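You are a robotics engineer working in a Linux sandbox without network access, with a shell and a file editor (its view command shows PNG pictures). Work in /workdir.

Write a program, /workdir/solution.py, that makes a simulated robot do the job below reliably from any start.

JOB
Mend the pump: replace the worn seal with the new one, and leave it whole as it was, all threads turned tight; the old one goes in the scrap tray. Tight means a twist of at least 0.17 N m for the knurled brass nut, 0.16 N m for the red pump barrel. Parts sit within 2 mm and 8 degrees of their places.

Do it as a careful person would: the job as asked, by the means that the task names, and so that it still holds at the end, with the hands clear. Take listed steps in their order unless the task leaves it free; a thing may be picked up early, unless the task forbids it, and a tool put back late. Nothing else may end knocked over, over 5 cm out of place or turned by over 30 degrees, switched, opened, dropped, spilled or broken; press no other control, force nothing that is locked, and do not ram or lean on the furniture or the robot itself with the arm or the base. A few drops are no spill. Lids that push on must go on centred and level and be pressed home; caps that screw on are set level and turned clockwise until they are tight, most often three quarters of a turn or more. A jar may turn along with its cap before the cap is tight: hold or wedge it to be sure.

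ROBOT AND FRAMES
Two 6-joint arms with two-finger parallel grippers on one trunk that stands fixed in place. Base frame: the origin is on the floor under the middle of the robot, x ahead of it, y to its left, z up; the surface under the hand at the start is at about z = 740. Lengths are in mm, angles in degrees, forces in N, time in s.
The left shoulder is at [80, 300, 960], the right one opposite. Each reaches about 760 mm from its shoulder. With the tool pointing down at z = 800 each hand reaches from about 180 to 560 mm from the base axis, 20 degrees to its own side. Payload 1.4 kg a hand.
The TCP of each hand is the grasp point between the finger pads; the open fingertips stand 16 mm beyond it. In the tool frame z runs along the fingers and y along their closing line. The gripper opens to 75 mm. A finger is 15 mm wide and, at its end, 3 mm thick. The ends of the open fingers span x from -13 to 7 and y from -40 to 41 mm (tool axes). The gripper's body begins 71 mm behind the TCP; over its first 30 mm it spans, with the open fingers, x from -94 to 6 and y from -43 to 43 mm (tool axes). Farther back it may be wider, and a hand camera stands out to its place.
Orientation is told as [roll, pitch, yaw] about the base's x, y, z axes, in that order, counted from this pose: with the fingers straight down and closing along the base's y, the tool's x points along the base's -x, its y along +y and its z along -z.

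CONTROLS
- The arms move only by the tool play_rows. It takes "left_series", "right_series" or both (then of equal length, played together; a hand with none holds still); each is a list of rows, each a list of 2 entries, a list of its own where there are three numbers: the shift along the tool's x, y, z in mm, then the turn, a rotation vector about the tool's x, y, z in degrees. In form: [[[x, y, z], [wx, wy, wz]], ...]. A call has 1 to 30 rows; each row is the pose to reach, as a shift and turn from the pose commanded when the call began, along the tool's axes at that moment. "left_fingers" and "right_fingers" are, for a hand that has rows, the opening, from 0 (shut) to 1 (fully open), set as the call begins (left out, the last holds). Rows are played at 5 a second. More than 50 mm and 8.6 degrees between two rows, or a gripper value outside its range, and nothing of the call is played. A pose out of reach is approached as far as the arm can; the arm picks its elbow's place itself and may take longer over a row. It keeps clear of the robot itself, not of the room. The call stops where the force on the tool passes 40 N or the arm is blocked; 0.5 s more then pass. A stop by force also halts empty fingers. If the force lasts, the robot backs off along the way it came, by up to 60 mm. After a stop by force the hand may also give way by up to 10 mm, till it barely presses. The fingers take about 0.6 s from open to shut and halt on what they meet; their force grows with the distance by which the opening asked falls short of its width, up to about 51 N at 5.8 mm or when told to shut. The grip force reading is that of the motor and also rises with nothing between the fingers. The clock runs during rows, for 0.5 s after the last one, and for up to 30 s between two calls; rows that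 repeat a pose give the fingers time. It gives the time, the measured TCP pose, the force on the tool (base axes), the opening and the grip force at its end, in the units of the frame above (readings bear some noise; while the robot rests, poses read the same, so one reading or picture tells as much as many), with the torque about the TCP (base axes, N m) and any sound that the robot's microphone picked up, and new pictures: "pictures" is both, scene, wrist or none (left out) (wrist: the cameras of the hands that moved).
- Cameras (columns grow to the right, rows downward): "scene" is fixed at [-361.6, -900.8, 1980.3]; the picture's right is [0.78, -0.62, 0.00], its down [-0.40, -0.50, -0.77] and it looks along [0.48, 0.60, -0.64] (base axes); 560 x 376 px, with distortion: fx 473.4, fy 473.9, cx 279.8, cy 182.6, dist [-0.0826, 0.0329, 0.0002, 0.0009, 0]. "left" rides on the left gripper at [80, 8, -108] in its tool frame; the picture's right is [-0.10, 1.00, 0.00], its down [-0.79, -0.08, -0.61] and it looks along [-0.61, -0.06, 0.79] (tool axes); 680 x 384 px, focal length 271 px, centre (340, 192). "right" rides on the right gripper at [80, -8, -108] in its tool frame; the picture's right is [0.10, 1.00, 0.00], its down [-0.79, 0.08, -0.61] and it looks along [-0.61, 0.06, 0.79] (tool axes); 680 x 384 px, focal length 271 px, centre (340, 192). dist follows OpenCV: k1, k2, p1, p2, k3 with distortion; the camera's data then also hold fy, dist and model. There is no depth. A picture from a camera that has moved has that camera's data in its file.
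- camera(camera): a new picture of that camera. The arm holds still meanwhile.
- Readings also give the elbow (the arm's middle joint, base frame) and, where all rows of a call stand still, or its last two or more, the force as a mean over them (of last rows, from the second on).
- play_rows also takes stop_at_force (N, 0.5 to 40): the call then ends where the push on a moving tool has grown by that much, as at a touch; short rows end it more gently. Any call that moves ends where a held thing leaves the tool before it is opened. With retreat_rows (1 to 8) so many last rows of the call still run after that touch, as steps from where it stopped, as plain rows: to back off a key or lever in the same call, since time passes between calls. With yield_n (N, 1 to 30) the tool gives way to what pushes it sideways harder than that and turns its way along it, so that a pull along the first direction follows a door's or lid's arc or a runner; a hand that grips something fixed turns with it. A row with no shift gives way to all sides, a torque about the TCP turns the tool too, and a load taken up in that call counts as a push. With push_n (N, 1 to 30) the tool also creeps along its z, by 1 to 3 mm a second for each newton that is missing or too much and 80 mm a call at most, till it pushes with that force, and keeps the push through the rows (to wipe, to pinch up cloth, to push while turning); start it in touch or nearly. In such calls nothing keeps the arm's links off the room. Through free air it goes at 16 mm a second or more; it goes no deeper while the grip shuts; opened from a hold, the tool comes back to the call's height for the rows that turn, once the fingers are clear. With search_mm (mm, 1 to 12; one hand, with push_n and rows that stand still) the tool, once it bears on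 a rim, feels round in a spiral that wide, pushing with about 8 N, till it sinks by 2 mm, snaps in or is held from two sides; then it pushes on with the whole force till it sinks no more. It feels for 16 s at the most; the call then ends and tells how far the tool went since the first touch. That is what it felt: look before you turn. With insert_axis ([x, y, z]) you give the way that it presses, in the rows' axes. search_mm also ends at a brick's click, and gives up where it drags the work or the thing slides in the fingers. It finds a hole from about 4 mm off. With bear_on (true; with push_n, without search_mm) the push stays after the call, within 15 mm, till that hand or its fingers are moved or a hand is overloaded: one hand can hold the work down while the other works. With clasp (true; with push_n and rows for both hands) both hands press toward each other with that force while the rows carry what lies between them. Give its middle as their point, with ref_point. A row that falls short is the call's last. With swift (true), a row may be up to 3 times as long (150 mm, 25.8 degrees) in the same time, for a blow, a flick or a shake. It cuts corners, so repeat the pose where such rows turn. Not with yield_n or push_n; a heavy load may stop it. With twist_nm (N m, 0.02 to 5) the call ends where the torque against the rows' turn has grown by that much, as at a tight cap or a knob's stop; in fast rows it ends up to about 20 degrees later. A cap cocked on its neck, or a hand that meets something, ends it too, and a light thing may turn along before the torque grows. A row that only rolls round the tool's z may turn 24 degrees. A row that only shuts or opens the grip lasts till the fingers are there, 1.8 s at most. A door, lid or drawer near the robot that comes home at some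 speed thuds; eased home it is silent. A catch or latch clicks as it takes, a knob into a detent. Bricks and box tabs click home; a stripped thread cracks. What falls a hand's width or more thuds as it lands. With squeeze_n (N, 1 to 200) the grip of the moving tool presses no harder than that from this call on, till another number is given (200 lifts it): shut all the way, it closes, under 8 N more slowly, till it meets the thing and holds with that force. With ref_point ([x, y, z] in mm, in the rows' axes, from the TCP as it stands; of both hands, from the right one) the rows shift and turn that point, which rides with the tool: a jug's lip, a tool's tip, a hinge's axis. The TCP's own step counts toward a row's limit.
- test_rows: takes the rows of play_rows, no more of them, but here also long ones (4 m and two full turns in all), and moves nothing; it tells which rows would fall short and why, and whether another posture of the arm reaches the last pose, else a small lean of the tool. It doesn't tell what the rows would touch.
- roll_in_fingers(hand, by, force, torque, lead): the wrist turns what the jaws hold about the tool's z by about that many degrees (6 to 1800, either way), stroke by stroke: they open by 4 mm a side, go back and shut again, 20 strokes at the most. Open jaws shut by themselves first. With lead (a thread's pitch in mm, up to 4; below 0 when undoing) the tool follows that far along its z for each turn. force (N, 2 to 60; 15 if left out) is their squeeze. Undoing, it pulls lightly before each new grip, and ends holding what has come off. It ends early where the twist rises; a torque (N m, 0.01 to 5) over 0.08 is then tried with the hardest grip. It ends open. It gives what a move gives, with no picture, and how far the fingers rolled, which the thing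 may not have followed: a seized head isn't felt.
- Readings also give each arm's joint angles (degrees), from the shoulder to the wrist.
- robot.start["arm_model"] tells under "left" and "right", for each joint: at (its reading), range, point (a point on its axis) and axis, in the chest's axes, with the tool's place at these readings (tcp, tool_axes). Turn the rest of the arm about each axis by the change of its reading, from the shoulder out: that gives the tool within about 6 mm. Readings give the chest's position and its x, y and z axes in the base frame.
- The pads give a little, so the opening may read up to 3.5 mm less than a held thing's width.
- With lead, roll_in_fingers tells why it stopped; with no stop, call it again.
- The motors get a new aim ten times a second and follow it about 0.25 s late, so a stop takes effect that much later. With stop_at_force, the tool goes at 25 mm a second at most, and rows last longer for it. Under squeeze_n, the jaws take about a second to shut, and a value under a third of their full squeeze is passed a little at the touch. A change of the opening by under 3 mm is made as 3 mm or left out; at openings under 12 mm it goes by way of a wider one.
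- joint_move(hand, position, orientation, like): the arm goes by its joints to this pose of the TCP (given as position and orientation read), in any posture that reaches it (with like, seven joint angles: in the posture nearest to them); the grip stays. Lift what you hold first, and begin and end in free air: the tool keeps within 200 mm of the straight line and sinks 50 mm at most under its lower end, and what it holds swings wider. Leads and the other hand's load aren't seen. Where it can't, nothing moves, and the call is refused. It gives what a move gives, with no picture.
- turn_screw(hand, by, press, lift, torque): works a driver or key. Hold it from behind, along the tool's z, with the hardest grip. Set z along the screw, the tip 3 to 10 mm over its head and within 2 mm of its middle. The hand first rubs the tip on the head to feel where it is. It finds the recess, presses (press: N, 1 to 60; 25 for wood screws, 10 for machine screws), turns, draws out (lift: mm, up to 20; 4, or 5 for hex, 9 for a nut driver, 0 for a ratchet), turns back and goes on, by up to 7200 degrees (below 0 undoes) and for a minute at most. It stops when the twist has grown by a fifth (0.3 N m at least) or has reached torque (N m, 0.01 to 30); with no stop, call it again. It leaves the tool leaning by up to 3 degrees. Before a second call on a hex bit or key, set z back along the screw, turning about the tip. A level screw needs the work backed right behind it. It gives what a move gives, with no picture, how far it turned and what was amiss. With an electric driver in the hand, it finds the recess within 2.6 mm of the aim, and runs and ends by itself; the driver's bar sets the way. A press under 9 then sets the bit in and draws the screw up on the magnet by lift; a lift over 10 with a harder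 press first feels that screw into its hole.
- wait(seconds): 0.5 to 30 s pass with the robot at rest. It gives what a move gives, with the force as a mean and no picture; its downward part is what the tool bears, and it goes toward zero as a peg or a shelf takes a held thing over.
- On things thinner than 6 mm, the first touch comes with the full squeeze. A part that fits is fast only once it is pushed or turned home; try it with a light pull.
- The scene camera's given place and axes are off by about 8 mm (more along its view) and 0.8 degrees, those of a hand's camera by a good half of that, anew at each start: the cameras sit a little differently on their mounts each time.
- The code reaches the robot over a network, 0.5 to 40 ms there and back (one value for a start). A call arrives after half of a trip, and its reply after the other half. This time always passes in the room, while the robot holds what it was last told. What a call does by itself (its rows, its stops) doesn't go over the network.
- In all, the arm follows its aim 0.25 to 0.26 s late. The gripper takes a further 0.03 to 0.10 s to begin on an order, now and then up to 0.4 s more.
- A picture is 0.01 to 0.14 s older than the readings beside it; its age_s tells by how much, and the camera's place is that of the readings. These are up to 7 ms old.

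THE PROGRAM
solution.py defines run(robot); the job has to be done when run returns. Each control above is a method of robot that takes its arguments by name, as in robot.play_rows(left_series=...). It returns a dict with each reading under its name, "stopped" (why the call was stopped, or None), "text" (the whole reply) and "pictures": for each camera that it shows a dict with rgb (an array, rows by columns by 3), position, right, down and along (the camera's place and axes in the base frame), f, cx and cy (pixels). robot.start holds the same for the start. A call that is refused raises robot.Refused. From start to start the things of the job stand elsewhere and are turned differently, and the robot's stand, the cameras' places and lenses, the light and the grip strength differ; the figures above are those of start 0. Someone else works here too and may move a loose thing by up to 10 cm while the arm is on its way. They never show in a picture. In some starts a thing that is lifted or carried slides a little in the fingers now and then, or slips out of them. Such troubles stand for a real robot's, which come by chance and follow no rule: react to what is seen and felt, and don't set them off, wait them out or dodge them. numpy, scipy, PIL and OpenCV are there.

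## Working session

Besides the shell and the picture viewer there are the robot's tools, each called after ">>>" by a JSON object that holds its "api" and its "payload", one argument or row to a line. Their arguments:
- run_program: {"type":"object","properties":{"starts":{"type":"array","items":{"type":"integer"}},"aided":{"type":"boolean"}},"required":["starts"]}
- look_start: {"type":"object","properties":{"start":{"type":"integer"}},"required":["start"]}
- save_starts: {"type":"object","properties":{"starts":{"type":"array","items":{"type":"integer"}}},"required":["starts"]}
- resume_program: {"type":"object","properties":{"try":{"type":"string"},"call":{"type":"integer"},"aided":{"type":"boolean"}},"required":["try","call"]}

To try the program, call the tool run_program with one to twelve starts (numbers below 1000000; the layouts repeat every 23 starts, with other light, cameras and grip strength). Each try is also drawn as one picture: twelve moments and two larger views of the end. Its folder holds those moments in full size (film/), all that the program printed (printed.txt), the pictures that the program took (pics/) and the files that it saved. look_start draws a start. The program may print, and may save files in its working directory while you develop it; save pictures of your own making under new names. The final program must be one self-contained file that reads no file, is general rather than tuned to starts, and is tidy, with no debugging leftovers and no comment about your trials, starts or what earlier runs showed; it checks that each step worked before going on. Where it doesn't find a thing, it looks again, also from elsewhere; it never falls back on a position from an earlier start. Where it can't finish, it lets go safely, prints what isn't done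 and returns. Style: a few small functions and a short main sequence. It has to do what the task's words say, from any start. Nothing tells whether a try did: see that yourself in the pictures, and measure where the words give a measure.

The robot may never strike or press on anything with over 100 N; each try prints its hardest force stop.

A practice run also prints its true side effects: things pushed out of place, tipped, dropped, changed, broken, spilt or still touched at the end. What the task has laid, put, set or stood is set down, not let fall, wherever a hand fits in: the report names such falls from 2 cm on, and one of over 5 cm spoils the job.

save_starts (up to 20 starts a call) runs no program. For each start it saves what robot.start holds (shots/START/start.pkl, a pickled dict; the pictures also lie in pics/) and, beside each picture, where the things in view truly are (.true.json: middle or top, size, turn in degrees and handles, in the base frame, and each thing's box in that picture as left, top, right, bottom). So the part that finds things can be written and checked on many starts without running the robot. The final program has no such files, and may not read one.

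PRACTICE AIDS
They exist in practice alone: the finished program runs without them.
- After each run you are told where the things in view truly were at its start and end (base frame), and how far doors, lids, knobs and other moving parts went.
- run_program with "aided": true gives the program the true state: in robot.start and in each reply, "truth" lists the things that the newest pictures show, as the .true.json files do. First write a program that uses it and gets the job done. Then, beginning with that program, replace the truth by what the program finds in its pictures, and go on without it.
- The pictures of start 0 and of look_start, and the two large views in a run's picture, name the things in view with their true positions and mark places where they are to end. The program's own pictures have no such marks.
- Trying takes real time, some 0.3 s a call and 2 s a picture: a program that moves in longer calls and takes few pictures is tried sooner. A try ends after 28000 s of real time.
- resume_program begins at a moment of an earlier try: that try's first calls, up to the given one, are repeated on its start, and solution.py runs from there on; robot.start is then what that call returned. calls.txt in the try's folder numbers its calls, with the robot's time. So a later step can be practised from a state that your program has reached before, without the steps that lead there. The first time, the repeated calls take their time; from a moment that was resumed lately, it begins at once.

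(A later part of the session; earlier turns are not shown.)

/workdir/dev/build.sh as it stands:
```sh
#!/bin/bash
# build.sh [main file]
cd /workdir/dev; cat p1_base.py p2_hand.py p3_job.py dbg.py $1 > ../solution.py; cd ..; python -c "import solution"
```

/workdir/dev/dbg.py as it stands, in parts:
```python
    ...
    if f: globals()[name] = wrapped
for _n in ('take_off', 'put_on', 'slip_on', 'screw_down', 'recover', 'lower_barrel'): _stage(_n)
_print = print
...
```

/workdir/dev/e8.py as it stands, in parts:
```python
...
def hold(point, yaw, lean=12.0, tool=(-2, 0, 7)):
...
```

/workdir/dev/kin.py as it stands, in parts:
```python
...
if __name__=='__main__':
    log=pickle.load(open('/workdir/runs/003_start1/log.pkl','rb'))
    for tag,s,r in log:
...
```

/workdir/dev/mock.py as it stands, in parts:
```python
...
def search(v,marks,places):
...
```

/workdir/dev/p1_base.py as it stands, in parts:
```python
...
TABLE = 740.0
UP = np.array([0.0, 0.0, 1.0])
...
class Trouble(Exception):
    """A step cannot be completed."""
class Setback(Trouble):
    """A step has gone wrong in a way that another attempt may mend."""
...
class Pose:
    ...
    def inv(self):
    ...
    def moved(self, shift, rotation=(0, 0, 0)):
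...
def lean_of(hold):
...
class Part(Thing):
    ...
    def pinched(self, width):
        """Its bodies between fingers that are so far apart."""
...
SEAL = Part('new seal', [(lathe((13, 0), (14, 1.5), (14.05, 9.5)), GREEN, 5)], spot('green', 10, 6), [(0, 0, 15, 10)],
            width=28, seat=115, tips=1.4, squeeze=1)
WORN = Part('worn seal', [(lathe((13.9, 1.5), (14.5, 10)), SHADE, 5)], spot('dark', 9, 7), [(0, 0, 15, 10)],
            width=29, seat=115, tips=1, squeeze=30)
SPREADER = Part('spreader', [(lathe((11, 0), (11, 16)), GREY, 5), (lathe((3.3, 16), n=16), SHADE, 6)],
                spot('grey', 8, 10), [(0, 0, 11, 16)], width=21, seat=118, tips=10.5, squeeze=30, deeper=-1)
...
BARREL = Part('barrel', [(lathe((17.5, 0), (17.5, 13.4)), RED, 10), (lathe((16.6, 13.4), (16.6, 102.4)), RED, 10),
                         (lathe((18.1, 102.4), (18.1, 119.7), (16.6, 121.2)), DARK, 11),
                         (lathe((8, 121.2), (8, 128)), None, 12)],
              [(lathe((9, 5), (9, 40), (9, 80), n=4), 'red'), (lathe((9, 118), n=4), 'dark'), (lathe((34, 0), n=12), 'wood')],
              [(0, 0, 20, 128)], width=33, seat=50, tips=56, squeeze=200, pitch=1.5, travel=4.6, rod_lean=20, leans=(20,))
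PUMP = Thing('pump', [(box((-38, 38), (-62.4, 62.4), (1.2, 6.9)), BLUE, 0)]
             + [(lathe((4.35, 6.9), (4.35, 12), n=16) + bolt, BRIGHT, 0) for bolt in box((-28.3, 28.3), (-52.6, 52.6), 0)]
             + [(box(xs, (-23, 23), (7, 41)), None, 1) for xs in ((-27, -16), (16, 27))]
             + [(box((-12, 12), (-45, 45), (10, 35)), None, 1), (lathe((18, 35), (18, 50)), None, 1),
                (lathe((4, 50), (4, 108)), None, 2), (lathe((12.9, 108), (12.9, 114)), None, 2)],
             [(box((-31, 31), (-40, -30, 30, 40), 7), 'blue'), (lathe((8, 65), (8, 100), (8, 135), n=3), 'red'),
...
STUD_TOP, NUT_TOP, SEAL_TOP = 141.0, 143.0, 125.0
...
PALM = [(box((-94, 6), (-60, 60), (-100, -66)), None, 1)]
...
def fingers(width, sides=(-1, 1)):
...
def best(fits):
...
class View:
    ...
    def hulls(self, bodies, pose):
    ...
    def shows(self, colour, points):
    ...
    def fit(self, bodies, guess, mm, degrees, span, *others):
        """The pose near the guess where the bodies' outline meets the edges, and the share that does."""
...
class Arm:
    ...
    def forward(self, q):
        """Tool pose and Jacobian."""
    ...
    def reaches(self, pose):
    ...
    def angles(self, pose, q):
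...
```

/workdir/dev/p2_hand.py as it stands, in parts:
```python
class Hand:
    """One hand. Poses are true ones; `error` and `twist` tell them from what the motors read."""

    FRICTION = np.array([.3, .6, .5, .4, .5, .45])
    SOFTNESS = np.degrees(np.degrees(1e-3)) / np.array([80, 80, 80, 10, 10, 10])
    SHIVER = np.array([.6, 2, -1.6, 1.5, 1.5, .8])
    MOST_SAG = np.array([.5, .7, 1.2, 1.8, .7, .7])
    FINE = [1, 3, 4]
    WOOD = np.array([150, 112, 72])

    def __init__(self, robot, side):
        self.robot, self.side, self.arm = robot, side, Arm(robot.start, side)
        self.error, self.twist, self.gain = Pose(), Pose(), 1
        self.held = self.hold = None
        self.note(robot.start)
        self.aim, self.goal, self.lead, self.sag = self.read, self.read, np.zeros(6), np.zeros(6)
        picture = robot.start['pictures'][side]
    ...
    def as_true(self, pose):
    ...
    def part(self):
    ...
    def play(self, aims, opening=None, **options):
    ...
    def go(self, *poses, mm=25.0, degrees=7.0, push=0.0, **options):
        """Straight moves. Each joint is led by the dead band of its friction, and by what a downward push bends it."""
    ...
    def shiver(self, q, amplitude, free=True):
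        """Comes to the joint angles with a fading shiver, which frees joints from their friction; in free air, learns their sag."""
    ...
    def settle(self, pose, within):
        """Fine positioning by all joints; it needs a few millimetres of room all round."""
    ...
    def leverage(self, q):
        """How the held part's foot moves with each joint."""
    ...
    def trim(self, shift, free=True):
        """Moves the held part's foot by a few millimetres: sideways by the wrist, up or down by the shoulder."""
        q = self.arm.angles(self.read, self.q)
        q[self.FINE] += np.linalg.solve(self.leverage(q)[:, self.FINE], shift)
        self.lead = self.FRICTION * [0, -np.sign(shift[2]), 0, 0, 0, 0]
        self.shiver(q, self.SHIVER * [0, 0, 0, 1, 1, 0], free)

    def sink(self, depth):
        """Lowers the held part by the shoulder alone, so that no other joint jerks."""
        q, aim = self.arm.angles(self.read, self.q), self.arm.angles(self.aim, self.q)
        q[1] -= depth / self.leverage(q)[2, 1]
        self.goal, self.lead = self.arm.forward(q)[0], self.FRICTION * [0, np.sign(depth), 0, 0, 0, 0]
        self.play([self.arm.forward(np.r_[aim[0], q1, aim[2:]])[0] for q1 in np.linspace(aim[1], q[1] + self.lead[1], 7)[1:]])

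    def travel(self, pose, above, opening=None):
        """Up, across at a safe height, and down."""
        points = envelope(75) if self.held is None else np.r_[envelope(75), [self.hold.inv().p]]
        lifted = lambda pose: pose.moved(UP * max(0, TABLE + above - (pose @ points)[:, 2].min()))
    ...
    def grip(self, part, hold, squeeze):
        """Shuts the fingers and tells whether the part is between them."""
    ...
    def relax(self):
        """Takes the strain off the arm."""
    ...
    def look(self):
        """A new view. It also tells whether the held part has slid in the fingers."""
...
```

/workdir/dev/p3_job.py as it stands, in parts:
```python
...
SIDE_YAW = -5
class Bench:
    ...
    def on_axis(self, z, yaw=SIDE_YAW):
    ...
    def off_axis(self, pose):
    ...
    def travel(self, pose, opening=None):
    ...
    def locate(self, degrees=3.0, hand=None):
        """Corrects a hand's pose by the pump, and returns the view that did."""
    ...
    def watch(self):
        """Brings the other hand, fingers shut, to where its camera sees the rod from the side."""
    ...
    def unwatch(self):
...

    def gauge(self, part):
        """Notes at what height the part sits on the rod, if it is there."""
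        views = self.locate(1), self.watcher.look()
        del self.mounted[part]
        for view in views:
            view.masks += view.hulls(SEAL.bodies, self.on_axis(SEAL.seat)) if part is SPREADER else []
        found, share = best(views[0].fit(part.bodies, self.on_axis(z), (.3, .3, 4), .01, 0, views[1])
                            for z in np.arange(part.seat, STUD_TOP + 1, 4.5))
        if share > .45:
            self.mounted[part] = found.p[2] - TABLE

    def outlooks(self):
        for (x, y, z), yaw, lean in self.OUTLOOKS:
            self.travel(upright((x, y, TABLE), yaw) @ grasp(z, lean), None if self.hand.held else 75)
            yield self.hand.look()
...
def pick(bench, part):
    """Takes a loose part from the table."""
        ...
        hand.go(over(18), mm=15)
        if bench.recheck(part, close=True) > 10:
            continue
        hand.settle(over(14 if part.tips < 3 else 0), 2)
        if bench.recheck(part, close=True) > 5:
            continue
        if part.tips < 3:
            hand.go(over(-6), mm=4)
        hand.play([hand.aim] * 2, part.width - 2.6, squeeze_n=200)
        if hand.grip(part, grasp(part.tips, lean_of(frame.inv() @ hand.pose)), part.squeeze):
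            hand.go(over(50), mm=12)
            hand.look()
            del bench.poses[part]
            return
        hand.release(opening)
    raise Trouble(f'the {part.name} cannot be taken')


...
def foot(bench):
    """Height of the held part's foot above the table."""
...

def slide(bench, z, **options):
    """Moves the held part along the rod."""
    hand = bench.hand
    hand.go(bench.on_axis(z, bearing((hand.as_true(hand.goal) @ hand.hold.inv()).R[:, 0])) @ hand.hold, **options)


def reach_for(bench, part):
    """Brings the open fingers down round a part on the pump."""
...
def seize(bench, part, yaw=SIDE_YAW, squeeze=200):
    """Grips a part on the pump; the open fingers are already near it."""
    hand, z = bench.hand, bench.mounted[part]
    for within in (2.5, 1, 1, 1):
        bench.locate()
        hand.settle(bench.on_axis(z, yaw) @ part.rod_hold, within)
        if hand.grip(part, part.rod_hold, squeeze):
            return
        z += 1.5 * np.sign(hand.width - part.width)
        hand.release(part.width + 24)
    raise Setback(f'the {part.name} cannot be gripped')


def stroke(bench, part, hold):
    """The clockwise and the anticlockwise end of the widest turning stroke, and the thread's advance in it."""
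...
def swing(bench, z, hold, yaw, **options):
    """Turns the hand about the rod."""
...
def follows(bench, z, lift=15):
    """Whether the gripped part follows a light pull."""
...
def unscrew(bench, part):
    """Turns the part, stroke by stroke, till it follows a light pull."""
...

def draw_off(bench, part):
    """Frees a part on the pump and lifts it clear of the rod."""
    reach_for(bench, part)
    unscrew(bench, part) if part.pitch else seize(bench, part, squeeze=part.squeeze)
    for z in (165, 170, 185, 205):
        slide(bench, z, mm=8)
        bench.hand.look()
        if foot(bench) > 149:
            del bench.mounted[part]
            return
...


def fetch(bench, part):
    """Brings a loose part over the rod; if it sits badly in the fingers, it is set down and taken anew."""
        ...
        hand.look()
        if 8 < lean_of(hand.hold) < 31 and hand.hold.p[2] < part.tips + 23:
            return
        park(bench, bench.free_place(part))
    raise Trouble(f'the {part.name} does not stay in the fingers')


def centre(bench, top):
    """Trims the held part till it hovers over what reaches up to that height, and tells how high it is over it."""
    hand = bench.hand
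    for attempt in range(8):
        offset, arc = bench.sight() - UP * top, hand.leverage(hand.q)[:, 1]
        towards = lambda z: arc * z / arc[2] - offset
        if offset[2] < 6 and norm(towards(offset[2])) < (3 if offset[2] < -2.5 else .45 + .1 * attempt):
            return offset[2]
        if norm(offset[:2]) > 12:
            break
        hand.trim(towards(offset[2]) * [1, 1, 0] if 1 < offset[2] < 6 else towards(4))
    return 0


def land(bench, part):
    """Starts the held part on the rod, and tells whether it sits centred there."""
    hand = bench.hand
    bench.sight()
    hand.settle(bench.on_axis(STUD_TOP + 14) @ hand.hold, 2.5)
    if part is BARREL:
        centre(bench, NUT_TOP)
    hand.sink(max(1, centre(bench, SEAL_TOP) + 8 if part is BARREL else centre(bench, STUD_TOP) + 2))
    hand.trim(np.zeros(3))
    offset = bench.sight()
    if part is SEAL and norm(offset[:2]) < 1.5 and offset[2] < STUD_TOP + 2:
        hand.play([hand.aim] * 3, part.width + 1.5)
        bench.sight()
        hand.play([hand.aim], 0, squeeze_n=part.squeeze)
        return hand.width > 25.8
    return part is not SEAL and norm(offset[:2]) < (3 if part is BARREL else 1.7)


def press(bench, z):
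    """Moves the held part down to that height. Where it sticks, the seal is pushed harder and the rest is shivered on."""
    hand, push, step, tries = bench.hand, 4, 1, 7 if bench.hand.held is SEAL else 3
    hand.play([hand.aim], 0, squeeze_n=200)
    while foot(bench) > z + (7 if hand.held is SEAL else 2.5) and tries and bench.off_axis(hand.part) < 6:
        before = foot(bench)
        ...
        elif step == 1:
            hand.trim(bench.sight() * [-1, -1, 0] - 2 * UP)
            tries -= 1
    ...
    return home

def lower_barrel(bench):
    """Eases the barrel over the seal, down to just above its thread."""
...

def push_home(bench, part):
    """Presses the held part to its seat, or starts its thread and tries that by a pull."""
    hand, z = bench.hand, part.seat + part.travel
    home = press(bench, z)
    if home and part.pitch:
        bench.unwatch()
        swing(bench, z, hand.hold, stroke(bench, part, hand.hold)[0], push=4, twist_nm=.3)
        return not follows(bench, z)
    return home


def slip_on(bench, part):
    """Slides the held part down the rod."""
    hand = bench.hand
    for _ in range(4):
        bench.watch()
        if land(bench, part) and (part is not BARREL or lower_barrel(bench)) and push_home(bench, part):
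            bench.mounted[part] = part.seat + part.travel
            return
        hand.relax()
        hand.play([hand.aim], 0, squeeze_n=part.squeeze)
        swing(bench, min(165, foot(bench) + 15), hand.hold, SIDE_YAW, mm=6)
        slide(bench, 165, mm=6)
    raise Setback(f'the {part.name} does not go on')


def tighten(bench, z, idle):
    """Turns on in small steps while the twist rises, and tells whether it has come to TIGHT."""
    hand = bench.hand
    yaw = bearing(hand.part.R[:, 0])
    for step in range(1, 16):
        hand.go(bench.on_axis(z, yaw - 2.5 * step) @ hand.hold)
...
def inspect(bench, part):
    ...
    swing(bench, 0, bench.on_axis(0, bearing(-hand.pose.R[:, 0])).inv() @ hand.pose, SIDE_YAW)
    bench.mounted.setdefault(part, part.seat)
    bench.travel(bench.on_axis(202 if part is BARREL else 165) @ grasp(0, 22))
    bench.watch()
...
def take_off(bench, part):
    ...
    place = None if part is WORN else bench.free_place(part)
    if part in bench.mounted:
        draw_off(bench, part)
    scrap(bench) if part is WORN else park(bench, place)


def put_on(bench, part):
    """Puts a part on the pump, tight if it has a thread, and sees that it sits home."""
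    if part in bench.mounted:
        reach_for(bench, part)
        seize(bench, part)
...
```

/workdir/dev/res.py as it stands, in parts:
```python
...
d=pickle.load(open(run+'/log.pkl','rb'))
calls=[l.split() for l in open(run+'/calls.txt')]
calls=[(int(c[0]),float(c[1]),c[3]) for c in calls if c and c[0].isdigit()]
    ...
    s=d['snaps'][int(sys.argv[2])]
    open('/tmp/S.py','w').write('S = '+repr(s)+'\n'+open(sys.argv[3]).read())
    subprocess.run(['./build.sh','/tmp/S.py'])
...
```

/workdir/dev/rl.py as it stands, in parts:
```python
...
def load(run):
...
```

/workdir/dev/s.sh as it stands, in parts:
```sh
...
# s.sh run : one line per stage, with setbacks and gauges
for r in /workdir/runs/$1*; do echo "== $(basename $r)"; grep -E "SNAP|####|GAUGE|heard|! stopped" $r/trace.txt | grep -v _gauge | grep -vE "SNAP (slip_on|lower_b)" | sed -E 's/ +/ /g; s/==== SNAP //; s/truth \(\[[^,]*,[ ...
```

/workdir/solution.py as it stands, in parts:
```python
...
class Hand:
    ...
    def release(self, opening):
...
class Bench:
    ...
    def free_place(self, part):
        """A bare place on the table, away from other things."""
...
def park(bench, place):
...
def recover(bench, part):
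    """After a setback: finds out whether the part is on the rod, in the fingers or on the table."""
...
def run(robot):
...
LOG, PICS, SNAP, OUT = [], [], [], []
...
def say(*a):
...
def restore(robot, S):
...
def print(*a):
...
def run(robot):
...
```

```bash
cd /workdir/dev; cat > sub.py <<'E'
def sub(f, a, b):
    s=open(f).read(); assert s.count(a)==1, (f, a, s.count(a)); open(f,'w').write(s.replace(a,b))
def fun(f, name, new, indent=''):
    """replace a whole function"""
    import re
    s=open(f).read()
    m=re.search(rf'^{indent}def {name}\(.*?(?=\n\n{"" if indent else chr(10)}{indent}\S|\n\n\n\S|\Z)', s, re.S|re.M)
    assert m, name
    open(f,'w').write(s[:m.start()]+new.strip('\n')+s[m.end():]+('\n' if m.end()==len(s) else ''))
E
python - <<'E'
from sub import *
f='p3_job.py'
fun(f,'sight','''
    def both_views(self):
        near, side = self.locate(1), self.watcher.look()
        side.masks += side.hulls(fingers(self.hand.width, [-1]) + PALM, self.hand.pose)
        return near, side

    def sight(self):
        """Where the held part's foot is from the foot of the pump, as the two cameras see it."""
        hand, (near, side) = self.hand, self.both_views()
        near.load = []
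        tilt = 2 if hand.held is BARREL else .01
        found, share = near.fit(hand.held.pinched(hand.width), hand.part, 3, (tilt, tilt, .01), 0, side)
        if share > .5:
            hand.hold = found.inv() @ hand.pose
        return hand.part.p - self.poses[PUMP].p
''','    ')
fun(f,'gauge','''
    def gauge(self, part):
        """Notes at what height the part sits on the rod, if it is there, be it askew on its end."""
        views, (points, colour) = self.both_views(), part.marks[0]
        self.mounted.pop(part, None)
        for view in views:
            view.masks += view.hulls(SEAL.bodies, self.on_axis(SEAL.seat)) if part is SPREADER else []
        found, share = best(views[0].fit(part.bodies, self.on_axis(z), (.3, .3, 4), .01, 0, views[1])
                            for z in np.arange(part.seat, STUD_TOP + 1, 4.5))
        if share > .45:
            self.mounted[part] = found.p[2] - TABLE
        elif all(view.shows(colour, self.on_axis(STUD_TOP - 2) @ points).mean() > .4 for view in views):
            self.mounted[part] = STUD_TOP - 2
''','    ')
sub(f,"        hand.play([hand.aim] * 2, part.width - 2.6, squeeze_n=200)\n","")
fun(f,'slide','''
def slide(bench, z, **options):
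    """Moves the held part straight up or down, till its foot is at that height."""
    hand = bench.hand
    goal = hand.as_true(hand.goal)
    hand.go(goal.moved(UP * (TABLE + z - (goal @ hand.hold.inv()).p[2])), **options)
''')
sub(f,"for within in (2.5, 1, 1, 1):","for within in (2.5 if part.pitch else 1, 1, 1, 1):")
fun(f,'draw_off','''
def ease_out(bench):
    """Lifts the spreader to the rod's end, and sees that the worn seal has not clung to it."""
    bench.watch()
    slide(bench, STUD_TOP - 2, mm=6)
    bench.hand.trim(np.zeros(3), free=False)
    bench.gauge(WORN)
    if bench.mounted.setdefault(WORN, WORN.seat) > foot(bench) - 8:
        press(bench, SPREADER.seat)
        bench.mounted[WORN] = WORN.seat
        raise Setback('the worn seal clings to the spreader')
    bench.unwatch()


def withdraw(bench, part):
    """Lifts the held part clear of the rod."""
    for z in (165, 170, 185, 205):
        slide(bench, z, mm=8)
        if bench.hand.stopped:
            break
        bench.hand.look()
        if foot(bench) > 149:
            bench.mounted.pop(part, None)
            return
    raise Setback(f'the {part.name} does not come off')


def draw_off(bench, part):
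    """Frees a part on the pump and takes it off the rod."""
    reach_for(bench, part)
    unscrew(bench, part) if part.pitch else seize(bench, part, squeeze=part.squeeze)
    if part is SPREADER:
        ease_out(bench)
    withdraw(bench, part)
''')
sub(f,"""        if 8 < lean_of(hand.hold) < 31 and hand.hold.p[2] < part.tips + 23:
            return
""","""        if 8 < lean_of(hand.hold) < 31 and hand.hold.p[2] < part.tips + 23 and hand.reaches(bench.on_axis(162) @ hand.hold):
            return
        bench.unwatch()
""")
fun(f,'centre','''
def centre(bench, top):
    """Trims the held part till it hovers over what reaches up to that height, and tells how high it is over it."""
    hand = bench.hand
    for attempt in range(9):
        offset, arc = bench.sight() - UP * top, hand.leverage(hand.q)[:, 1]
        height, towards = offset[2], lambda z: arc * z / arc[2] - offset
        caught = height < -2.5 or hand.held is SEAL and hand.width > SEAL.width - 1
        if height < 7 and norm(towards(height)) < (3 if caught else .35 + .1 * attempt):
            return height
        if norm(offset[:2]) > 12:
            break
        hand.trim(towards(height) * [1, 1, 0] if 1.5 < height < 7 else towards(max(4.5, height / 2)), free=height > 1.5)
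    return 0
''')
fun(f,'land','''
def land(bench, part):
    """Starts the held part on the rod, and tells whether it sits centred there."""
    hand, (top, deeper) = bench.hand, (SEAL_TOP, 8) if part is BARREL else (STUD_TOP, 2)
    bench.sight()
    hand.go(bench.on_axis(STUD_TOP + 21) @ hand.hold)
    hand.settle(bench.on_axis(STUD_TOP + 16) @ hand.hold, 2.5)
    if part is BARREL:
        centre(bench, NUT_TOP)
    height = centre(bench, top)
    for _ in range(3):
        hand.sink(max(1, height + deeper))
        hand.trim(np.zeros(3), free=False)
        *aside, height = bench.sight() - UP * top
        if height < 2 or norm(aside) > 3:
            break
    if part is SEAL and norm(aside) < 1.5 and height < 2:
        hand.play([hand.aim] * 3, part.width + 1.5)  # it springs round and drops onto the rod's end
        bench.sight()
    return norm(aside) < (3 if part in (SEAL, BARREL) else 1.7)
''')
sub(f,"""    hand.play([hand.aim], 0, squeeze_n=200)
    while foot""","""    while foot""")
sub(f,"hand.trim(bench.sight() * [-1, -1, 0] - 2 * UP)","hand.trim(bench.sight() * [-1, -1, 0] - 2 * UP, free=False)")
fun(f,'push_home','''
def push_home(bench, part):
    """Presses the held part down the rod, starts its thread if it has one, and tells whether it is on for good."""
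    hand, z = bench.hand, part.seat + part.travel
    hand.play([hand.aim], 0, squeeze_n=200)
    if hand.width < part.width - 3.5:  # the seal squashes unless the rod is in it
        return False
    home = press(bench, z)
    if not part.pitch:
        return foot(bench) < STUD_TOP - 7 and bench.off_axis(hand.part) < 6
    if home:
        bench.unwatch()
        swing(bench, z, hand.hold, stroke(bench, part, hand.hold)[0], push=4, twist_nm=.3)
        if not follows(bench, z):
            return True
        swing(bench, z + 20, hand.hold, SIDE_YAW)
    return False
''')
fun(f,'slip_on','''
def slip_on(bench, part):
    """Slides the part down the rod, from the table or from where it has stuck."""
    hand = bench.hand
    for _ in range(4):
        if part in bench.mounted:
            reach_for(bench, part)
            seize(bench, part)
        else:
            fetch(bench, part)
        bench.watch()
        started = part in bench.mounted or land(bench, part) and (part is not BARREL or lower_barrel(bench))
        if started and push_home(bench, part):
            bench.mounted[part] = min(bench.mounted.get(part, np.inf), part.seat + part.travel)
            return
        hand.relax()
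        withdraw(bench, part)
        hand.grip(part, hand.hold, part.squeeze)
    raise Setback(f'the {part.name} does not go on')
''')
sub(f,"""    if part in bench.mounted:
        reach_for(bench, part)
        seize(bench, part)
        bench.watch()
        push_home(bench, part)
    else:
        fetch(bench, part)
        slip_on(bench, part)
""","""    slip_on(bench, part)
""")
sub(f,"""    bench.mounted.setdefault(part, part.seat)
    bench.travel(bench.on_axis(202""","""    bench.mounted.setdefault(part, part.seat)
    bench.travel(bench.on_axis(202""")
E
sed -i "s/for _n in ('take_off', 'put_on', 'slip_on', 'screw_down', 'recover', 'lower_barrel')/for _n in ('take_off', 'put_on', 'land', 'screw_down', 'recover', 'ease_out')/" dbg.py; sed -i 's/SNAP (slip_on|lower_b)/SNAP (slip_on|lower_b|ease_out)/' s.sh; ./build.sh; cat mock.py | head -70; python mock.py 0 5 7 22 2>&1 | tail -20
```

```text
# control-flow and reach check with an ideal robot and ideal vision
import sys, json, glob, pickle, time
exec(''.join(open('/workdir/dev/'+f).read() for f in ('p1_base.py','p2_hand.py','p3_job.py')), globals())
class Robot:
    class Refused(Exception): pass
    def __init__(s,n):
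        s.start=pickle.load(open(f'/workdir/shots/{n}/start.pkl','rb')); s.t=0; s.pics=0; s.calls=0; s.tw=0; s.far=[]
        s.arm={k:Arm(s.start,k) for k in ('left','right')}; s.q={k:a.rest for k,a in s.arm.items()}; s.w={k:75. for k in s.arm}
        s.pose={k:Pose(s.start[k+'_position'],Rotation.from_euler('xyz',s.start[k+'_orientation'],degrees=True).as_matrix()@DOWN) for k in s.arm}
    def play_rows(s,**o):
        k='left' if 'left_series' in o else 'right'; rows=o[k+'_series']; assert 1<=len(rows)<=30
        prev=Pose()
        for p,w in rows:
            P=Pose(p,turn(w)); assert norm(P.p-prev.p)<=50 and norm(angle(P.R@prev.R.T))<=8.6; prev=P
        s.pose[k]=s.pose[k]@P; q=s.arm[k].solve(s.pose[k],s.q[k])
        if q is None: s.far.append(sys._getframe(3).f_code.co_name)
        else: s.q[k]=q
        if k+'_fingers' in o:
            assert 0<=o[k+'_fingers']<=1
            s.w[k]=o[k+'_fingers']*75 or (PART[0].width if k=='left' else 0)
        s.t+=len(rows)/5+.5; s.calls+=1
        stop=None
        if o.get('twist_nm')==.25 and B[0].mounted[PART[0]]<=PART[0].seat: stop='torque'
        ja=np.zeros(7); ja[s.arm[k].used]=s.q[k]
        return {k+'_position':s.pose[k].p,k+'_orientation':Rotation.from_matrix(s.pose[k].R@DOWN).as_euler('xyz',degrees=True),k+'_width':s.w[k],
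                k+'_torque':[0,0,.1 if len(rows)!=4 else .5],k+'_joint angles':ja,'stopped':stop,'text':''}
    def camera(s,camera): s.pics+=1; return s.start
PART,B=[None],[None]
_persist=persist
def persist(step,bench,part): PART[0],B[0]=part,bench; return _persist(step,bench,part)
View.fit=lambda v,b,g,*a:(g,.9)
View.shows=lambda v,c,p:np.ones(p.shape[:-1],bool)
def search(v,marks,places):
    t=[t for t in (SEAL,WORN,SPREADER,NUT,BARREL,PUMP,TRAY) if t.marks is marks][0]
    return (B[0] and B[0].poses.get(t)) or TRUE[t],.9
View.search=search
Hand.FRICTION=Hand.SOFTNESS=np.zeros(6)
_press=press
def press(b,z): b.hand.go(b.on_axis(z)@b.hand.hold); return _press(b,z)
Hand.calibrate=lambda h:True
_follows=follows
def follows(b,z,*a): r=_follows(b,z,*a); return r and sys._getframe(1).f_code.co_name=='unscrew' and z>=PART[0].seat+PART[0].travel or (slide(b,z) and False)
_drawn=Arm.drawn_in
def drawn(a,pose):
    r=_drawn(a,pose); d=norm(r.p-pose.p); names=[]; f=sys._getframe(1)
    while f: names.append(f.f_code.co_name); f=f.f_back
    if d>1 and 'approach' not in names: DR[f'{PART[0] and PART[0].name}:'+'<'.join([n for n in names if n not in ('angles','go','<genexpr>','travel')][:1])]=round(d)
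    return r
Arm.drawn_in=drawn
for n in map(int,sys.argv[1:]) if sys.argv[1:] else range(23):
    T={}; DR={}; PART[0]=B[0]=None
    for f in glob.glob(f'/workdir/shots/{n}/pics/*.true.json'):
        for t in json.load(open(f))['things']: T[t['name']]=t
    TRUE={t:upright([*T[k]['centre'][:2],TABLE],T[k]['yaw']) for t,k in ((SEAL,'new seal'),(TRAY,'scrap tray'),(PUMP,'red pump barrel'))}
    r=Robot(n); t=time.time(); MSG=[]; _p=print; print=lambda *a:MSG.append(str(a[0])[:50]); run(r); print=_p; DR={k:v for k,v in DR.items() if k.split(':')[1] not in ('pick','fetch','scrap','set_down')}; print(n,set(MSG),'t',round(r.t),'calls',r.calls,'pics',r.pics,'unreached',set(r.far),DR,round(time.time()-t))
0 {'The pump is mended.'} t 868 calls 410 pics 177 unreached set() {} 6
5 {'The pump is mended.'} t 864 calls 410 pics 177 unreached set() {} 6
7 {'The pump is mended.'} t 866 calls 410 pics 177 unreached set() {} 6
22 {'The pump is mended.'} t 876 calls 410 pics 177 unreached set() {} 6
```

```bash
cd /workdir/dev; cat > res2.py <<'E'
# res2.py main.py run:snapname[:k] ...  -> builds solution.py with several snaps; main uses state(robot)
import sys, pickle, glob, subprocess
SS=[]
for a in sys.argv[2:]:
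    run,name,*k=a.split(':'); run='/workdir/runs/'+run
    d=pickle.load(open(run+'/log.pkl','rb'))
    calls=[l.split() for l in open(run+'/calls.txt')]
    calls=[(int(c[0]),float(c[1]),c[3]) for c in calls if c and c[0].isdigit()]
    s=[s for s in d['snaps'] if s['name'].startswith(name)][int(k[0]) if k else 0]
    s['call']=s['calls']+len(calls)-d['ncalls']; SS.append(s)
    print(run.split('/')[-1],s['name'],s['time'],'call',s['call'],calls[s['call']-1])
open('/tmp/S.py','w').write('SS = '+repr(SS)+"\ndef state(robot): return min(SS, key=lambda s: abs(s['time'] - robot.start['time']))\n"+open(sys.argv[1]).read())
subprocess.run(['./build.sh','/tmp/S.py'])
E
cat > e28.py <<'E'
def main(robot):
    S = state(robot); bench = restore(robot, S); hand = bench.hand
    if 'spreader' in S['name']:
        for dz in (2, 2.5, 1, 0, 3, 2):
            try:
                bench.mounted[SPREADER] = 118 + dz
                reach_for(bench, SPREADER); seize(bench, SPREADER, squeeze=30)
                ease_out(bench); say('RESULT free', dz, foot(bench), bench.mounted[WORN])
                press(bench, 118 + dz)
            except Setback as e: print(e)
            hand.relax(); hand.release(45)
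        return
    for k in range(9):
        try:
            fetch(bench, SEAL); bench.watch(); t = LOG[-1]['r']['time']
            ok = land(bench, SEAL)
            if ok: hand.play([hand.aim], 0, squeeze_n=200)
            hand.look()
            say('RESULT', k, ok, 'w', hand.width, PICS[-1]['truth'].get('new seal'), 'from', t, 'took', round(LOG[-1]['r']['time'] - t))
            hand.relax(); withdraw(bench, SEAL); hand.grip(SEAL, hand.hold, 1)
            if k % 3 == 2: bench.unwatch(); park(bench, bench.free_place(SEAL))
        except Setback as e:
            print(e); recover(bench, SEAL)
            if SEAL in bench.mounted:
                reach_for(bench, SEAL); seize(bench, SEAL); say('RESULT seized', hand.width); withdraw(bench, SEAL); hand.grip(SEAL, hand.hold, 1)
E
python res2.py e28.py "036_start5:put_on new seal" "036_start19:put_on new seal" "036_start4:put_on new seal" "036_start9:take_off spreader"
```

```text
036_start5 put_on new seal 621.1 call 334 (334, 621.1, 'camera')
036_start19 put_on new seal 439.2 call 243 (243, 439.2, 'camera')
036_start4 put_on new seal 411.8 call 232 (232, 411.8, 'camera')
036_start9 take_off spreader 364.4 call 193 (193, 364.4, 'camera')
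```

>>> {"api": "resume_program", "payload": {
  "try": "036_start5",
  "call": 334,
  "aided": true
}}

```text
start 5: the program ran to its end; ended at 1308 s after 541 calls; force stops 4, the hardest at 40 N; side effects: none; picture: runs/039_start5/film.png
truly, at the start (base frame, mm): new seal middle [371.0, 50.0, 745.0], turned -133.0 degrees; red pump barrel middle [477.0, 55.0, 854.0], turned -90.0 degrees; scrap top [423.0, -151.0, 744.0], turned 79.0 degrees; brush wheel middle [437.0, -340.0, 756.0], turned -75.0 degrees; black handle middle [470.0, -230.0, 751.0], turned -86.0 degrees; paddle wheel middle [512.0, -285.0, 756.0], turned -100.0 degrees; brush wheel middle [517.0, -350.0, 756.0], turned -84.0 degrees; scrap tray middle [423.0, -151.0, 751.0], turned 79.0 degrees; front orange clip middle [432.0, -483.0, 776.0], turned to 80.0 degrees (shut 0.0, open 80.0); blue cleaner tub middle [461.0, -475.0, 764.0], turned -90.0 degrees; back orange clip middle [512.0, -483.0, 776.0], turned to 80.0 degrees (shut 0.0, open 80.0); yellow sponge middle [437.0, -600.0, 767.0], turned -76.0 degrees; leaflet middle [726.0, -475.0, 873.0], turned -90.0 degrees; leaflet middle [659.0, 21.0, 873.0], turned -86.0 degrees; clear cleaner lid middle [517.0, -665.0, 758.0], turned -87.0 degrees
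truly, at the end (base frame, mm): 
truly, parts that move: front orange clip turns from 0 (shut) to 80 (open) degrees: 80 at the start, 80 to 80 on the way, 80 at the end; back orange clip turns from 0 (shut) to 80 (open) degrees: 80 at the start, 80 to 80 on the way, 80 at the end
the new seal slipped from the fingers
the new seal slipped from the fingers
the new seal slipped from the fingers
the new seal slipped from the fingers
real 1226 cpu 32 pics 232 last recover new seal
```

>>> {"api": "resume_program", "payload": {
  "try": "036_start9",
  "call": 193,
  "aided": true
}}

```text
start 9: the program ran to its end; ended at 620 s after 217 calls; force stops 0; side effects: none; picture: runs/040_start9/film.png
truly, at the start (base frame, mm): new seal middle [450.0, -93.0, 745.0], turned -74.0 degrees; red pump barrel middle [477.0, 105.0, 854.0], turned -90.0 degrees; scrap top [366.0, 78.0, 744.0], turned -177.0 degrees; brush wheel middle [437.0, -290.0, 756.0], turned -75.0 degrees; front orange clip middle [432.0, -433.0, 776.0], turned to 80.0 degrees (shut 0.0, open 80.0); brush wheel middle [517.0, -300.0, 756.0], turned -84.0 degrees; paddle wheel middle [512.0, -235.0, 756.0], turned -100.0 degrees; blue cleaner tub middle [461.0, -425.0, 764.0], turned -90.0 degrees; black handle middle [470.0, -180.0, 751.0], turned -86.0 degrees; back orange clip middle [512.0, -433.0, 776.0], turned to 80.0 degrees (shut 0.0, open 80.0); scrap tray middle [366.0, 78.0, 751.0], turned -177.0 degrees; yellow sponge middle [437.0, -550.0, 767.0], turned -76.0 degrees; leaflet middle [726.0, -425.0, 873.0], turned -90.0 degrees; leaflet middle [664.0, 54.0, 873.0], turned -83.0 degrees; clear cleaner lid middle [517.0, -615.0, 758.0], turned -87.0 degrees
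truly, at the end (base frame, mm): new seal middle [450.0, -93.0, 745.0], turned -74.0 degrees; white spreader middle [477.0, 105.0, 866.0], turned -74.0 degrees; knurled brass nut middle [289.0, 174.0, 744.0], turned -86.0 degrees; red pump barrel middle [388.0, 353.0, 804.0], turned -6.0 degrees; worn seal middle [477.0, 105.0, 860.0], turned -83.0 degrees; scrap top [366.0, 78.0, 744.0], turned -177.0 degrees; scrap tray middle [366.0, 78.0, 751.0], turned -177.0 degrees; leaflet middle [664.0, 54.0, 873.0], turned -83.0 degrees; front orange clip middle [432.0, -433.0, 776.0], turned to 80.0 degrees (shut 0.0, open 80.0); brush wheel middle [437.0, -290.0, 756.0], turned -75.0 degrees; blue cleaner tub middle [461.0, -425.0, 764.0], turned -90.0 degrees; back orange clip middle [512.0, -433.0, 776.0], turned to 80.0 degrees (shut 0.0, open 80.0); brush wheel middle [517.0, -300.0, 756.0], turned -84.0 degrees; yellow sponge middle [437.0, -550.0, 767.0], turned -76.0 degrees; paddle wheel middle [512.0, -235.0, 756.0], turned -100.0 degrees; black handle middle [470.0, -180.0, 751.0], turned -86.0 degrees
truly, parts that move: front orange clip turns from 0 (shut) to 80 (open) degrees: 80 at the start, 80 to 80 on the way, 80 at the end; back orange clip turns from 0 (shut) to 80 (open) degrees: 80 at the start, 80 to 80 on the way, 80 at the end
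real 490 cpu 18 pics 89 last ease_out
```

```bash
cd /workdir/dev; grep -E "RESULT|####|GAUGE|heard" ../runs/039_start5/trace.txt ../runs/040_start9/trace.txt -h | sed -E 's/ +/ /g' | cut -c1-130; grep -E "fit gauge" ../runs/040_start9/trace.txt | awk '{print $3}' | tr '\n' ' '
```

```text
RESULT 0 True w 13.3 ([477.0, 54.0, 887.0], -80.0, 6) from 650.9 took 31
 ! heard: thud
#### the new seal slipped from the fingers
 GAUGE new seal -1.0 truth ([420.0, -12.0, 745.0], -61.0, 0)
RESULT 1 True w 13.3 ([479.0, 55.0, 887.0], -104.0, 2) from 735.6 took 31
#### the new seal slipped from the fingers
 GAUGE new seal -1.0 truth ([533.0, 173.0, 745.0], -133.0, 0)
RESULT 2 True w 13.3 ([477.0, 55.0, 886.0], -20.0, 1) from 871.5 took 25
#### the new seal slipped from the fingers
 GAUGE new seal -1.0 truth ([330.0, 82.0, 745.0], -127.0, 0)
RESULT 3 True w 26.1 ([477.0, 55.0, 885.0], 10.0, 0) from 957.7 took 27
RESULT 4 True w 25.7 ([477.0, 55.0, 885.0], 8.0, 1) from 993.6 took 17
RESULT 5 True w 25.7 ([477.0, 55.0, 885.0], 7.0, 2) from 1018.5 took 23
RESULT 6 True w 26.1 ([477.0, 55.0, 885.0], -51.0, 3) from 1122.2 took 34
RESULT 7 True w 25.4 ([477.0, 55.0, 886.0], -80.0, 4) from 1225.4 took 37
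RESULT 8 True w 13.3 ([478.0, 54.0, 886.0], -80.0, 7) from 1270.5 took 16
#### the new seal slipped from the fingers
 GAUGE new seal -1.0 truth None
 GAUGE worn seal 128.92 truth ([477.0, 105.0, 875.0], -90.0, 1)
RESULT free 2 136.98 128.92
 GAUGE worn seal -1.0 truth ([477.0, 105.0, 871.0], -88.0, 3)
RESULT free 2.5 132.83 115
 GAUGE worn seal 115.21 truth ([477.0, 105.0, 863.0], -84.0, 1)
RESULT free 1 137.66 115.21
 GAUGE worn seal 115.03 truth ([477.0, 105.0, 860.0], -83.0, 1)
RESULT free 0 141.68 115.03
 GAUGE worn seal 115.07 truth ([477.0, 105.0, 860.0], -83.0, 0)
RESULT free 3 141.26 115.07
 GAUGE worn seal 115.0 truth ([477.0, 105.0, 860.0], -83.0, 0)
RESULT free 2 136.5 115.0
0.34 0.35 0.7 0.7 0.7 0.44 0.39 0.39 0.36 0.38 0.38 0.43 0.55 0.55 0.39 0.39 0.39 0.42 0.76 0.76 0.38 0.38 0.39 0.27 0.79 0.3 0.4 0.4 0.4 0.33 0.82 0.82 0.39 0.39 0.42 0.17 
```

```bash
cd /workdir/dev; ./w.sh 039_start5 650 690; ./w.sh 039_start5 735 775; ./w.sh 039_start5 871 903;  ./w.sh 039_start5 957 1012; python - <<'E'
import pickle
d=pickle.load(open('/workdir/runs/040_start9/log.pkl','rb')); last=None; out=[]
for k,p in enumerate(d['pics']):
    T=p['truth']
    if 'spreader' in T and 'worn seal' in T:
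        s=(round(T['spreader'][0][2])-748,int(T['spreader'][1]),T['spreader'][2],round(T['worn seal'][0][2])-745,int(T['worn seal'][1]),T['worn seal'][2])
        if s!=last: out.append((k,p['tag'].split('<')[-2][:6],*s)); last=s
print(*out)
E
```

```text
 S [0.4 -2.8 165.1] T 477, 52, 909 t1| 652.2 go F-1.0 w25.7 g1 z164.7| 655.3 settle F0.2 w25.7 g1 z154.6| 658.4 settle F-0.5 w25.7 g1 z157.1| S [1.5 0.5 157.2] T 478, 56, 901 t0| 661.8 trim F1.6 w25.7 g1 z149.7| S [1.5 -2.1 149.6] T 478, 54, 894 t1| 665.2 trim F-0.7 w25.7 g1 z147.| S [0.3 -0.2 146.4] T 477, 55, 890 t1| 667.2 sink F-0.6 w25.7 g1 z143.8| 670.4 trim F-0.2 w25.7 g1 z144.1| S [0.1 0.1 144.3] T 477, 55, 888 t1| 672.4 sink F-0.9 w25.7 g0 z143.5| 675.5 trim F0.4 w25.7 g0 z146.6| S [0.4 -0.3 146.4] T 477, 55, 890 t1| 677.5 sink F-0.8 w25.7 g0 z140.4| 680.6 trim F-0.4 w25.7 g1 z143.1| S [1.5 -0.7 143.9] T 478, 54, 888 t7| 682.1 F-0.2 w13.3 g56 z143.9| 682.9 relax F2.1 w13.3 g56 z145.| 684.1 go F0.1 w13.3 g55 z164.8| 685.2 grip F-0.9 w25.0 g0 z164.7| ! heard: thud| 687.2 grip F-1.5 w0.4 g0 z164.9|#### the new seal slipped from the fingers|

 S [0.3 0.9 157.4] T 478, 55, 901 t1| 736.7 go F-4.1 w25.4 g1 z159.9| 739.9 settle F-0.8 w25.4 g1 z156.| S [2.3 1.5 155.7] T 480, 56, 900 t0| 743.3 trim F1.2 w25.4 g1 z149.6| S [1.3 -2.0 150.1] T 479, 54, 894 t1| 746.6 trim F-0.6 w25.4 g2 z146.7| S [-0.1 -0.3 146.4] T 477, 56, 890 t1| 750 trim F-2.1 w25.4 g1 z146.6| S [0.8 -0.4 146.5] T 478, 55, 890 t1| 752.0 sink F0.8 w25.4 g1 z143.6| 755.1 trim F0.3 w25.4 g1 z143.8| S [1.3 -1.0 143.7] T 479, 55, 887 t1| 757.1 sink F-0.9 w25.4 g1 z143.5| 760.2 trim F0.4 w25.4 g1 z143.8| S [1.1 -1.2 143.3] T 479, 55, 887 t1| 762.2 sink F-1.8 w25.4 g1 z143.3| 765.3 trim F-1.4 w25.4 g1 z144.5| S [1.3 -0.4 144.9] T 479, 55, 889 t1| 766.7 F-1.0 w13.3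 g56 z144.9| 767.5 relax F1.5 w13.3 g56 z145.2| 768.6 go F-2.9 w13.3 g56 z161.2| 769.9 grip F-1.0 w25.4 g0 z161.2| 771.8 grip F-1.1 w0.8 g0 z161.2|#### the new seal slipped from the fingers|

 S [4.5 -3.8 163.1] T 481, 52, 907 t1| 872.6 go F-0.9 w25.4 g1 z161.1| 875.8 settle F-1.1 w25.4 g1 z156.1| 878.9 settle F2.1 w25.4 g0 z156.1| 882.0 settle F0.1 w25.4 g1 z156.7| S [-0.3 0.5 156.1] T 477, 56, 900 t1| 885.4 trim F1.1 w25.4 g1 z149.8| S [1.3 -0.7 150.1] T 478, 54, 894 t1| 888.7 trim F-0.1 w25.4 g1 z146.9| S [0.8 -0.4 146.8] T 478, 55, 891 t1| 890.7 sink F-0.4 w25.4 g1 z142.2| 893.9 trim F-0.8 w25.4 g1 z142.6| S [0.2 -0.0 141.1] T 477, 55, 885 t1| 895.3 land F1.2 w29.6 g0 z140.5| S [0.2 -0.2 141.1] T 477, 55, 885 t1| 896.5 F0.4 w13.3 g55 z141.1| 897.3 relax F0.5 w13.3 g56 z141.1| 898.4 go F-1.7 w13.3 g55 z162.8| 899.6 grip F-1.3 w25.0 g0 z167.2| 901.5 grip F1.9 w0.4 g0 z168.1|#### the new seal slipped from the fingers|

 S [2.3 -4.1 160.9] T 479, 51, 905 t1| 959.0 go F-0.1 w23.4 g2 z163.| 962.3 settle F0.9 w23.4 g2 z155.8| 965.4 settle F-1.7 w23.4 g2 z158.7| 968.6 settle F-0.2 w23.4 g2 z155.9| S [1.1 0.8 155.0] T 478, 56, 899 t0| 971.9 trim F0.9 w23.4 g2 z148.9| S [1.6 -1.3 149.1] T 479, 54, 893 t1| 975.3 trim F-0.4 w23.4 g2 z144.7| S [0.1 -0.6 144.7] T 477, 54, 889 t1| 978.1 sink F3.0 w27.3 g6 z141.4| 981.9 trim F0.1 w27.7 g5 z141.5| S [-0.8 -0.0 140.9] T 477, 55, 885 t0| 983.7 land F0.2 w28.5 g0 z140.8| S [-0.8 -0.0 141.] T 477, 55, 885 t0| 984.9 F0.1 w26.1 g56 z141.| 985.7 relax F-0.3 w26.9 g56 z141.| 987.0 go F-2.0 w26.9 g56 z162.6| 988.0 grip F-1.5 w27.3 g19 z162.5| 989.2 grip F-2.3 w27.7 g5 z162.5| 990.0 go F-2.3 w27.7 g6 z162.5| 992.2 go F-1.4 w27.7 g5 z157.6| S [0.3 1.2 157.9] T 478, 56, 902 t1| 995.3 go F-1.0 w27.7 g5 z158.1| S [0.3 1.3 157.9] T 478, 56, 902 t1|1000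 trim F-3.2 w27.7 g5 z147.4| S [0.7 -0.3 147.5] T 478, 55, 891 t0|1003.8 sink F1.7 w27.7 g5 z141.7|1007.5 trim F-0.2 w27.7 g5 z141.6| S [-0.1 -0.1 141.1] T 477, 55, 885 t0|1009.6 land F0.9 w28.5 g0 z141.2| S [-0.1 -0.0 141.1] T 477, 55, 885 t0|1010.8 F0.5 w25.7 g56 z141.1|1011.5 relax F1.5 w26.9 g56 z141.|

(0, 'locate', 118, -90, 0, 115, -90, 0) (4, 'both_v', 133, -90, 1, 130, -90, 1) (6, 'locate', 132, -90, 1, 129, -90, 1) (9, 'locate', 131, -90, 1, 128, -90, 1) (12, 'locate', 124, -90, 4, 121, -90, 4) (13, 'locate', 119, -90, 5, 116, -90, 4) (14, 'locate', 119, -90, 4, 116, -90, 4) (18, 'locate', 119, -90, 3, 116, -90, 3) (20, 'watch', 119, -88, 3, 116, -88, 4) (22, 'both_v', 131, -88, 3, 126, -88, 3) (24, 'locate', 129, -89, 3, 126, -89, 3) (27, 'locate', 124, -88, 4, 121, -88, 4) (28, 'locate', 123, -88, 4, 121, -88, 4) (29, 'both_v', 123, -88, 4, 120, -88, 4) (30, 'sight', 122, -88, 4, 119, -88, 4) (37, 'locate', 122, -83, 1, 119, -84, 1) (38, 'watch', 121, -83, 1, 118, -84, 1) (40, 'both_v', 138, -82, 1, 118, -84, 1) (42, 'locate', 132, -82, 1, 118, -84, 1) (43, 'locate', 118, -82, 1, 115, -84, 1) (44, 'locate', 118, -82, 0, 115, -84, 0) (47, 'watch', 119, -77, 1, 115, -83, 1) (49, 'both_v', 142, -77, 1, 115, -83, 1) (51, 'locate', 141, -77, 1, 115, -83, 1) (54, 'locate', 140, -77, 1, 115, -83, 1) (57, 'locate', 129, -77, 1, 115, -83, 1) (58, 'locate', 125, -77, 1, 115, -83, 0) (62, 'locate', 121, -76, 1, 115, -83, 0) (63, 'locate', 118, -77, 0, 115, -83, 0) (65, 'watch', 118, -76, 1, 115, -83, 1) (67, 'both_v', 141, -76, 1, 115, -83, 0) (69, 'locate', 138, -76, 1, 115, -83, 0) (70, 'locate', 125, -75, 1, 115, -83, 0) (74, 'locate', 118, -75, 0, 115, -83, 0) (78, 'watch', 118, -74, 0, 115, -83, 0) (80, 'both_v', 137, -74, 1, 115, -83, 0) (82, 'locate', 128, -74, 1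, 115, -83, 0) (83, 'locate', 125, -74, 0, 115, -83, 0) (87, 'locate', 118, -74, 0, 115, -83, 0)
```

```bash
cd /workdir/dev; python - <<'E'
from sub import *
f='p2_hand.py'
fun(f,'sink','''
    def sink(self, depth):
        """Lowers the held part by the shoulder alone, so that no other joint jerks, and lets the wrist shiver it in."""
        q, aim = self.arm.angles(self.read, self.q), self.arm.angles(self.aim, self.q)
        self.lead = aim - q - self.sag
        self.lead[1] = max(self.lead[1], self.FRICTION[1])
        q[1] -= depth / self.leverage(q)[2, 1]
        self.play([self.arm.forward(step)[0] for step in np.linspace(aim, q + self.lead + self.sag, 7)[1:]])
        self.shiver(q, self.SHIVER * self.WRIST, free=False)
''','    ')
sub(f,"self.SHIVER * [0, 0, 0, 1, 1, 0], free)","self.SHIVER * self.WRIST, free)")
sub(f,"    FINE = [1, 3, 4]\n","    FINE, WRIST = [1, 3, 4], [0, 0, 0, 1, 1, 0]\n")
f='p3_job.py'
fun(f,'land','''
def land(bench, part):
    """Starts the held part on the rod, and tells whether it sits centred there."""
    hand, (top, deeper) = bench.hand, (SEAL_TOP, 8) if part is BARREL else (STUD_TOP, 2)
    bench.sight()
    hand.go(bench.on_axis(STUD_TOP + 21) @ hand.hold)
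    hand.settle(bench.on_axis(STUD_TOP + 16) @ hand.hold, 2.5)
    if part is BARREL:
        centre(bench, NUT_TOP)
    height = centre(bench, top)
    for _ in range(4):
        hand.sink(max(0, height) + deeper)
        *aside, height = bench.sight() - UP * top
        if norm(aside) > 3:
            break
        if seal_is_round(hand) if part is SEAL else height < 2:
            return part in (SEAL, BARREL) or norm(aside) < 1.7
    return False
''')
sub(f,"hand.held is SEAL and hand.width > SEAL.width - 1","seal_is_round(hand)")
fun(f,'fetch','''
def seal_is_round(hand):
    """The loose seal gives to the lightest grip; it pushes the fingers apart once the rod is in it."""
    return hand.held is SEAL and hand.width > SEAL.width - 1.3


def sits_well(bench):
    """Whether the held part sits in the fingers so that it can be put on the rod."""
    hand = bench.hand
    return (8 < lean_of(hand.hold) < 31 and hand.hold.p[2] < hand.held.tips + 23 and hand.width > hand.held.width - 6
            and not seal_is_round(hand) and hand.reaches(bench.on_axis(162) @ hand.hold))


def fetch(bench, part):
    """Brings a loose part over the rod; if it sits badly in the fingers, it is set down and taken anew."""
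    hand = bench.hand
    for _ in range(4):
        if not hand.held:
            pick(bench, part)
        bench.travel(bench.on_axis(162) @ hand.hold)
        hand.look()
        if sits_well(bench):
            return
        bench.unwatch()
        park(bench, bench.free_place(part))
    raise Trouble(f'the {part.name} does not stay in the fingers')
''')
sub(f,"        hand.grip(part, hand.hold, part.squeeze)\n","")
fun(f,'ease_out','''
def ease_out(bench):
    """Lifts the spreader to the rod's end; while the worn seal clings to it, it is pressed back and wiggled."""
    hand = bench.hand
    bench.watch()
    for yaw in (20, -20, 30, -30):
        hand.trim(np.zeros(3), free=False)
        slide(bench, STUD_TOP - 2, mm=6)
        bench.gauge(WORN)
        if bench.mounted.get(WORN, np.inf) < foot(bench) - 11:
            return bench.unwatch()
        bench.mounted[WORN] = WORN.seat
        press(bench, SPREADER.seat)
        for yaw in (SIDE_YAW + yaw, SIDE_YAW):
            swing(bench, SPREADER.seat, hand.hold, yaw, push=6)
    raise Setback('the worn seal clings to the spreader')
''')
E
cat > e28.py <<'E'
def main(robot):
    S = state(robot); bench = restore(robot, S); hand = bench.hand
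    if 'spreader' in S['name']:
        for dz in (2, 0, 2):
            try:
                bench.mounted[SPREADER] = 118 + dz
                reach_for(bench, SPREADER); seize(bench, SPREADER, squeeze=30)
                ease_out(bench); say('RESULT free', dz, foot(bench), bench.mounted[WORN])
                press(bench, 118 + dz)
            except Setback as e: print(e)
            hand.relax(); hand.release(45)
        return
    for k in range(10):
        try:
            fetch(bench, SEAL); bench.watch(); t = LOG[-1]['r']['time']
            ok = land(bench, SEAL)
            if ok: hand.play([hand.aim], 0, squeeze_n=200)
            hand.look()
            say('RESULT', k, ok, 'w', hand.width, PICS[-1]['truth'].get('new seal'), 'from', t, 'took', round(LOG[-1]['r']['time'] - t))
            hand.relax(); withdraw(bench, SEAL)
        except Setback as e:
            print(e); recover(bench, SEAL)
            if SEAL in bench.mounted:
                reach_for(bench, SEAL); seize(bench, SEAL); say('RESULT seized', hand.width); withdraw(bench, SEAL)
E
python res2.py e28.py "036_start5:put_on new seal" "036_start19:put_on new seal" "036_start4:put_on new seal" "036_start9:take_off spreader"
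```

```text
036_start5 put_on new seal 621.1 call 334 (334, 621.1, 'camera')
036_start19 put_on new seal 439.2 call 243 (243, 439.2, 'camera')
036_start4 put_on new seal 411.8 call 232 (232, 411.8, 'camera')
036_start9 take_off spreader 364.4 call 193 (193, 364.4, 'camera')
```

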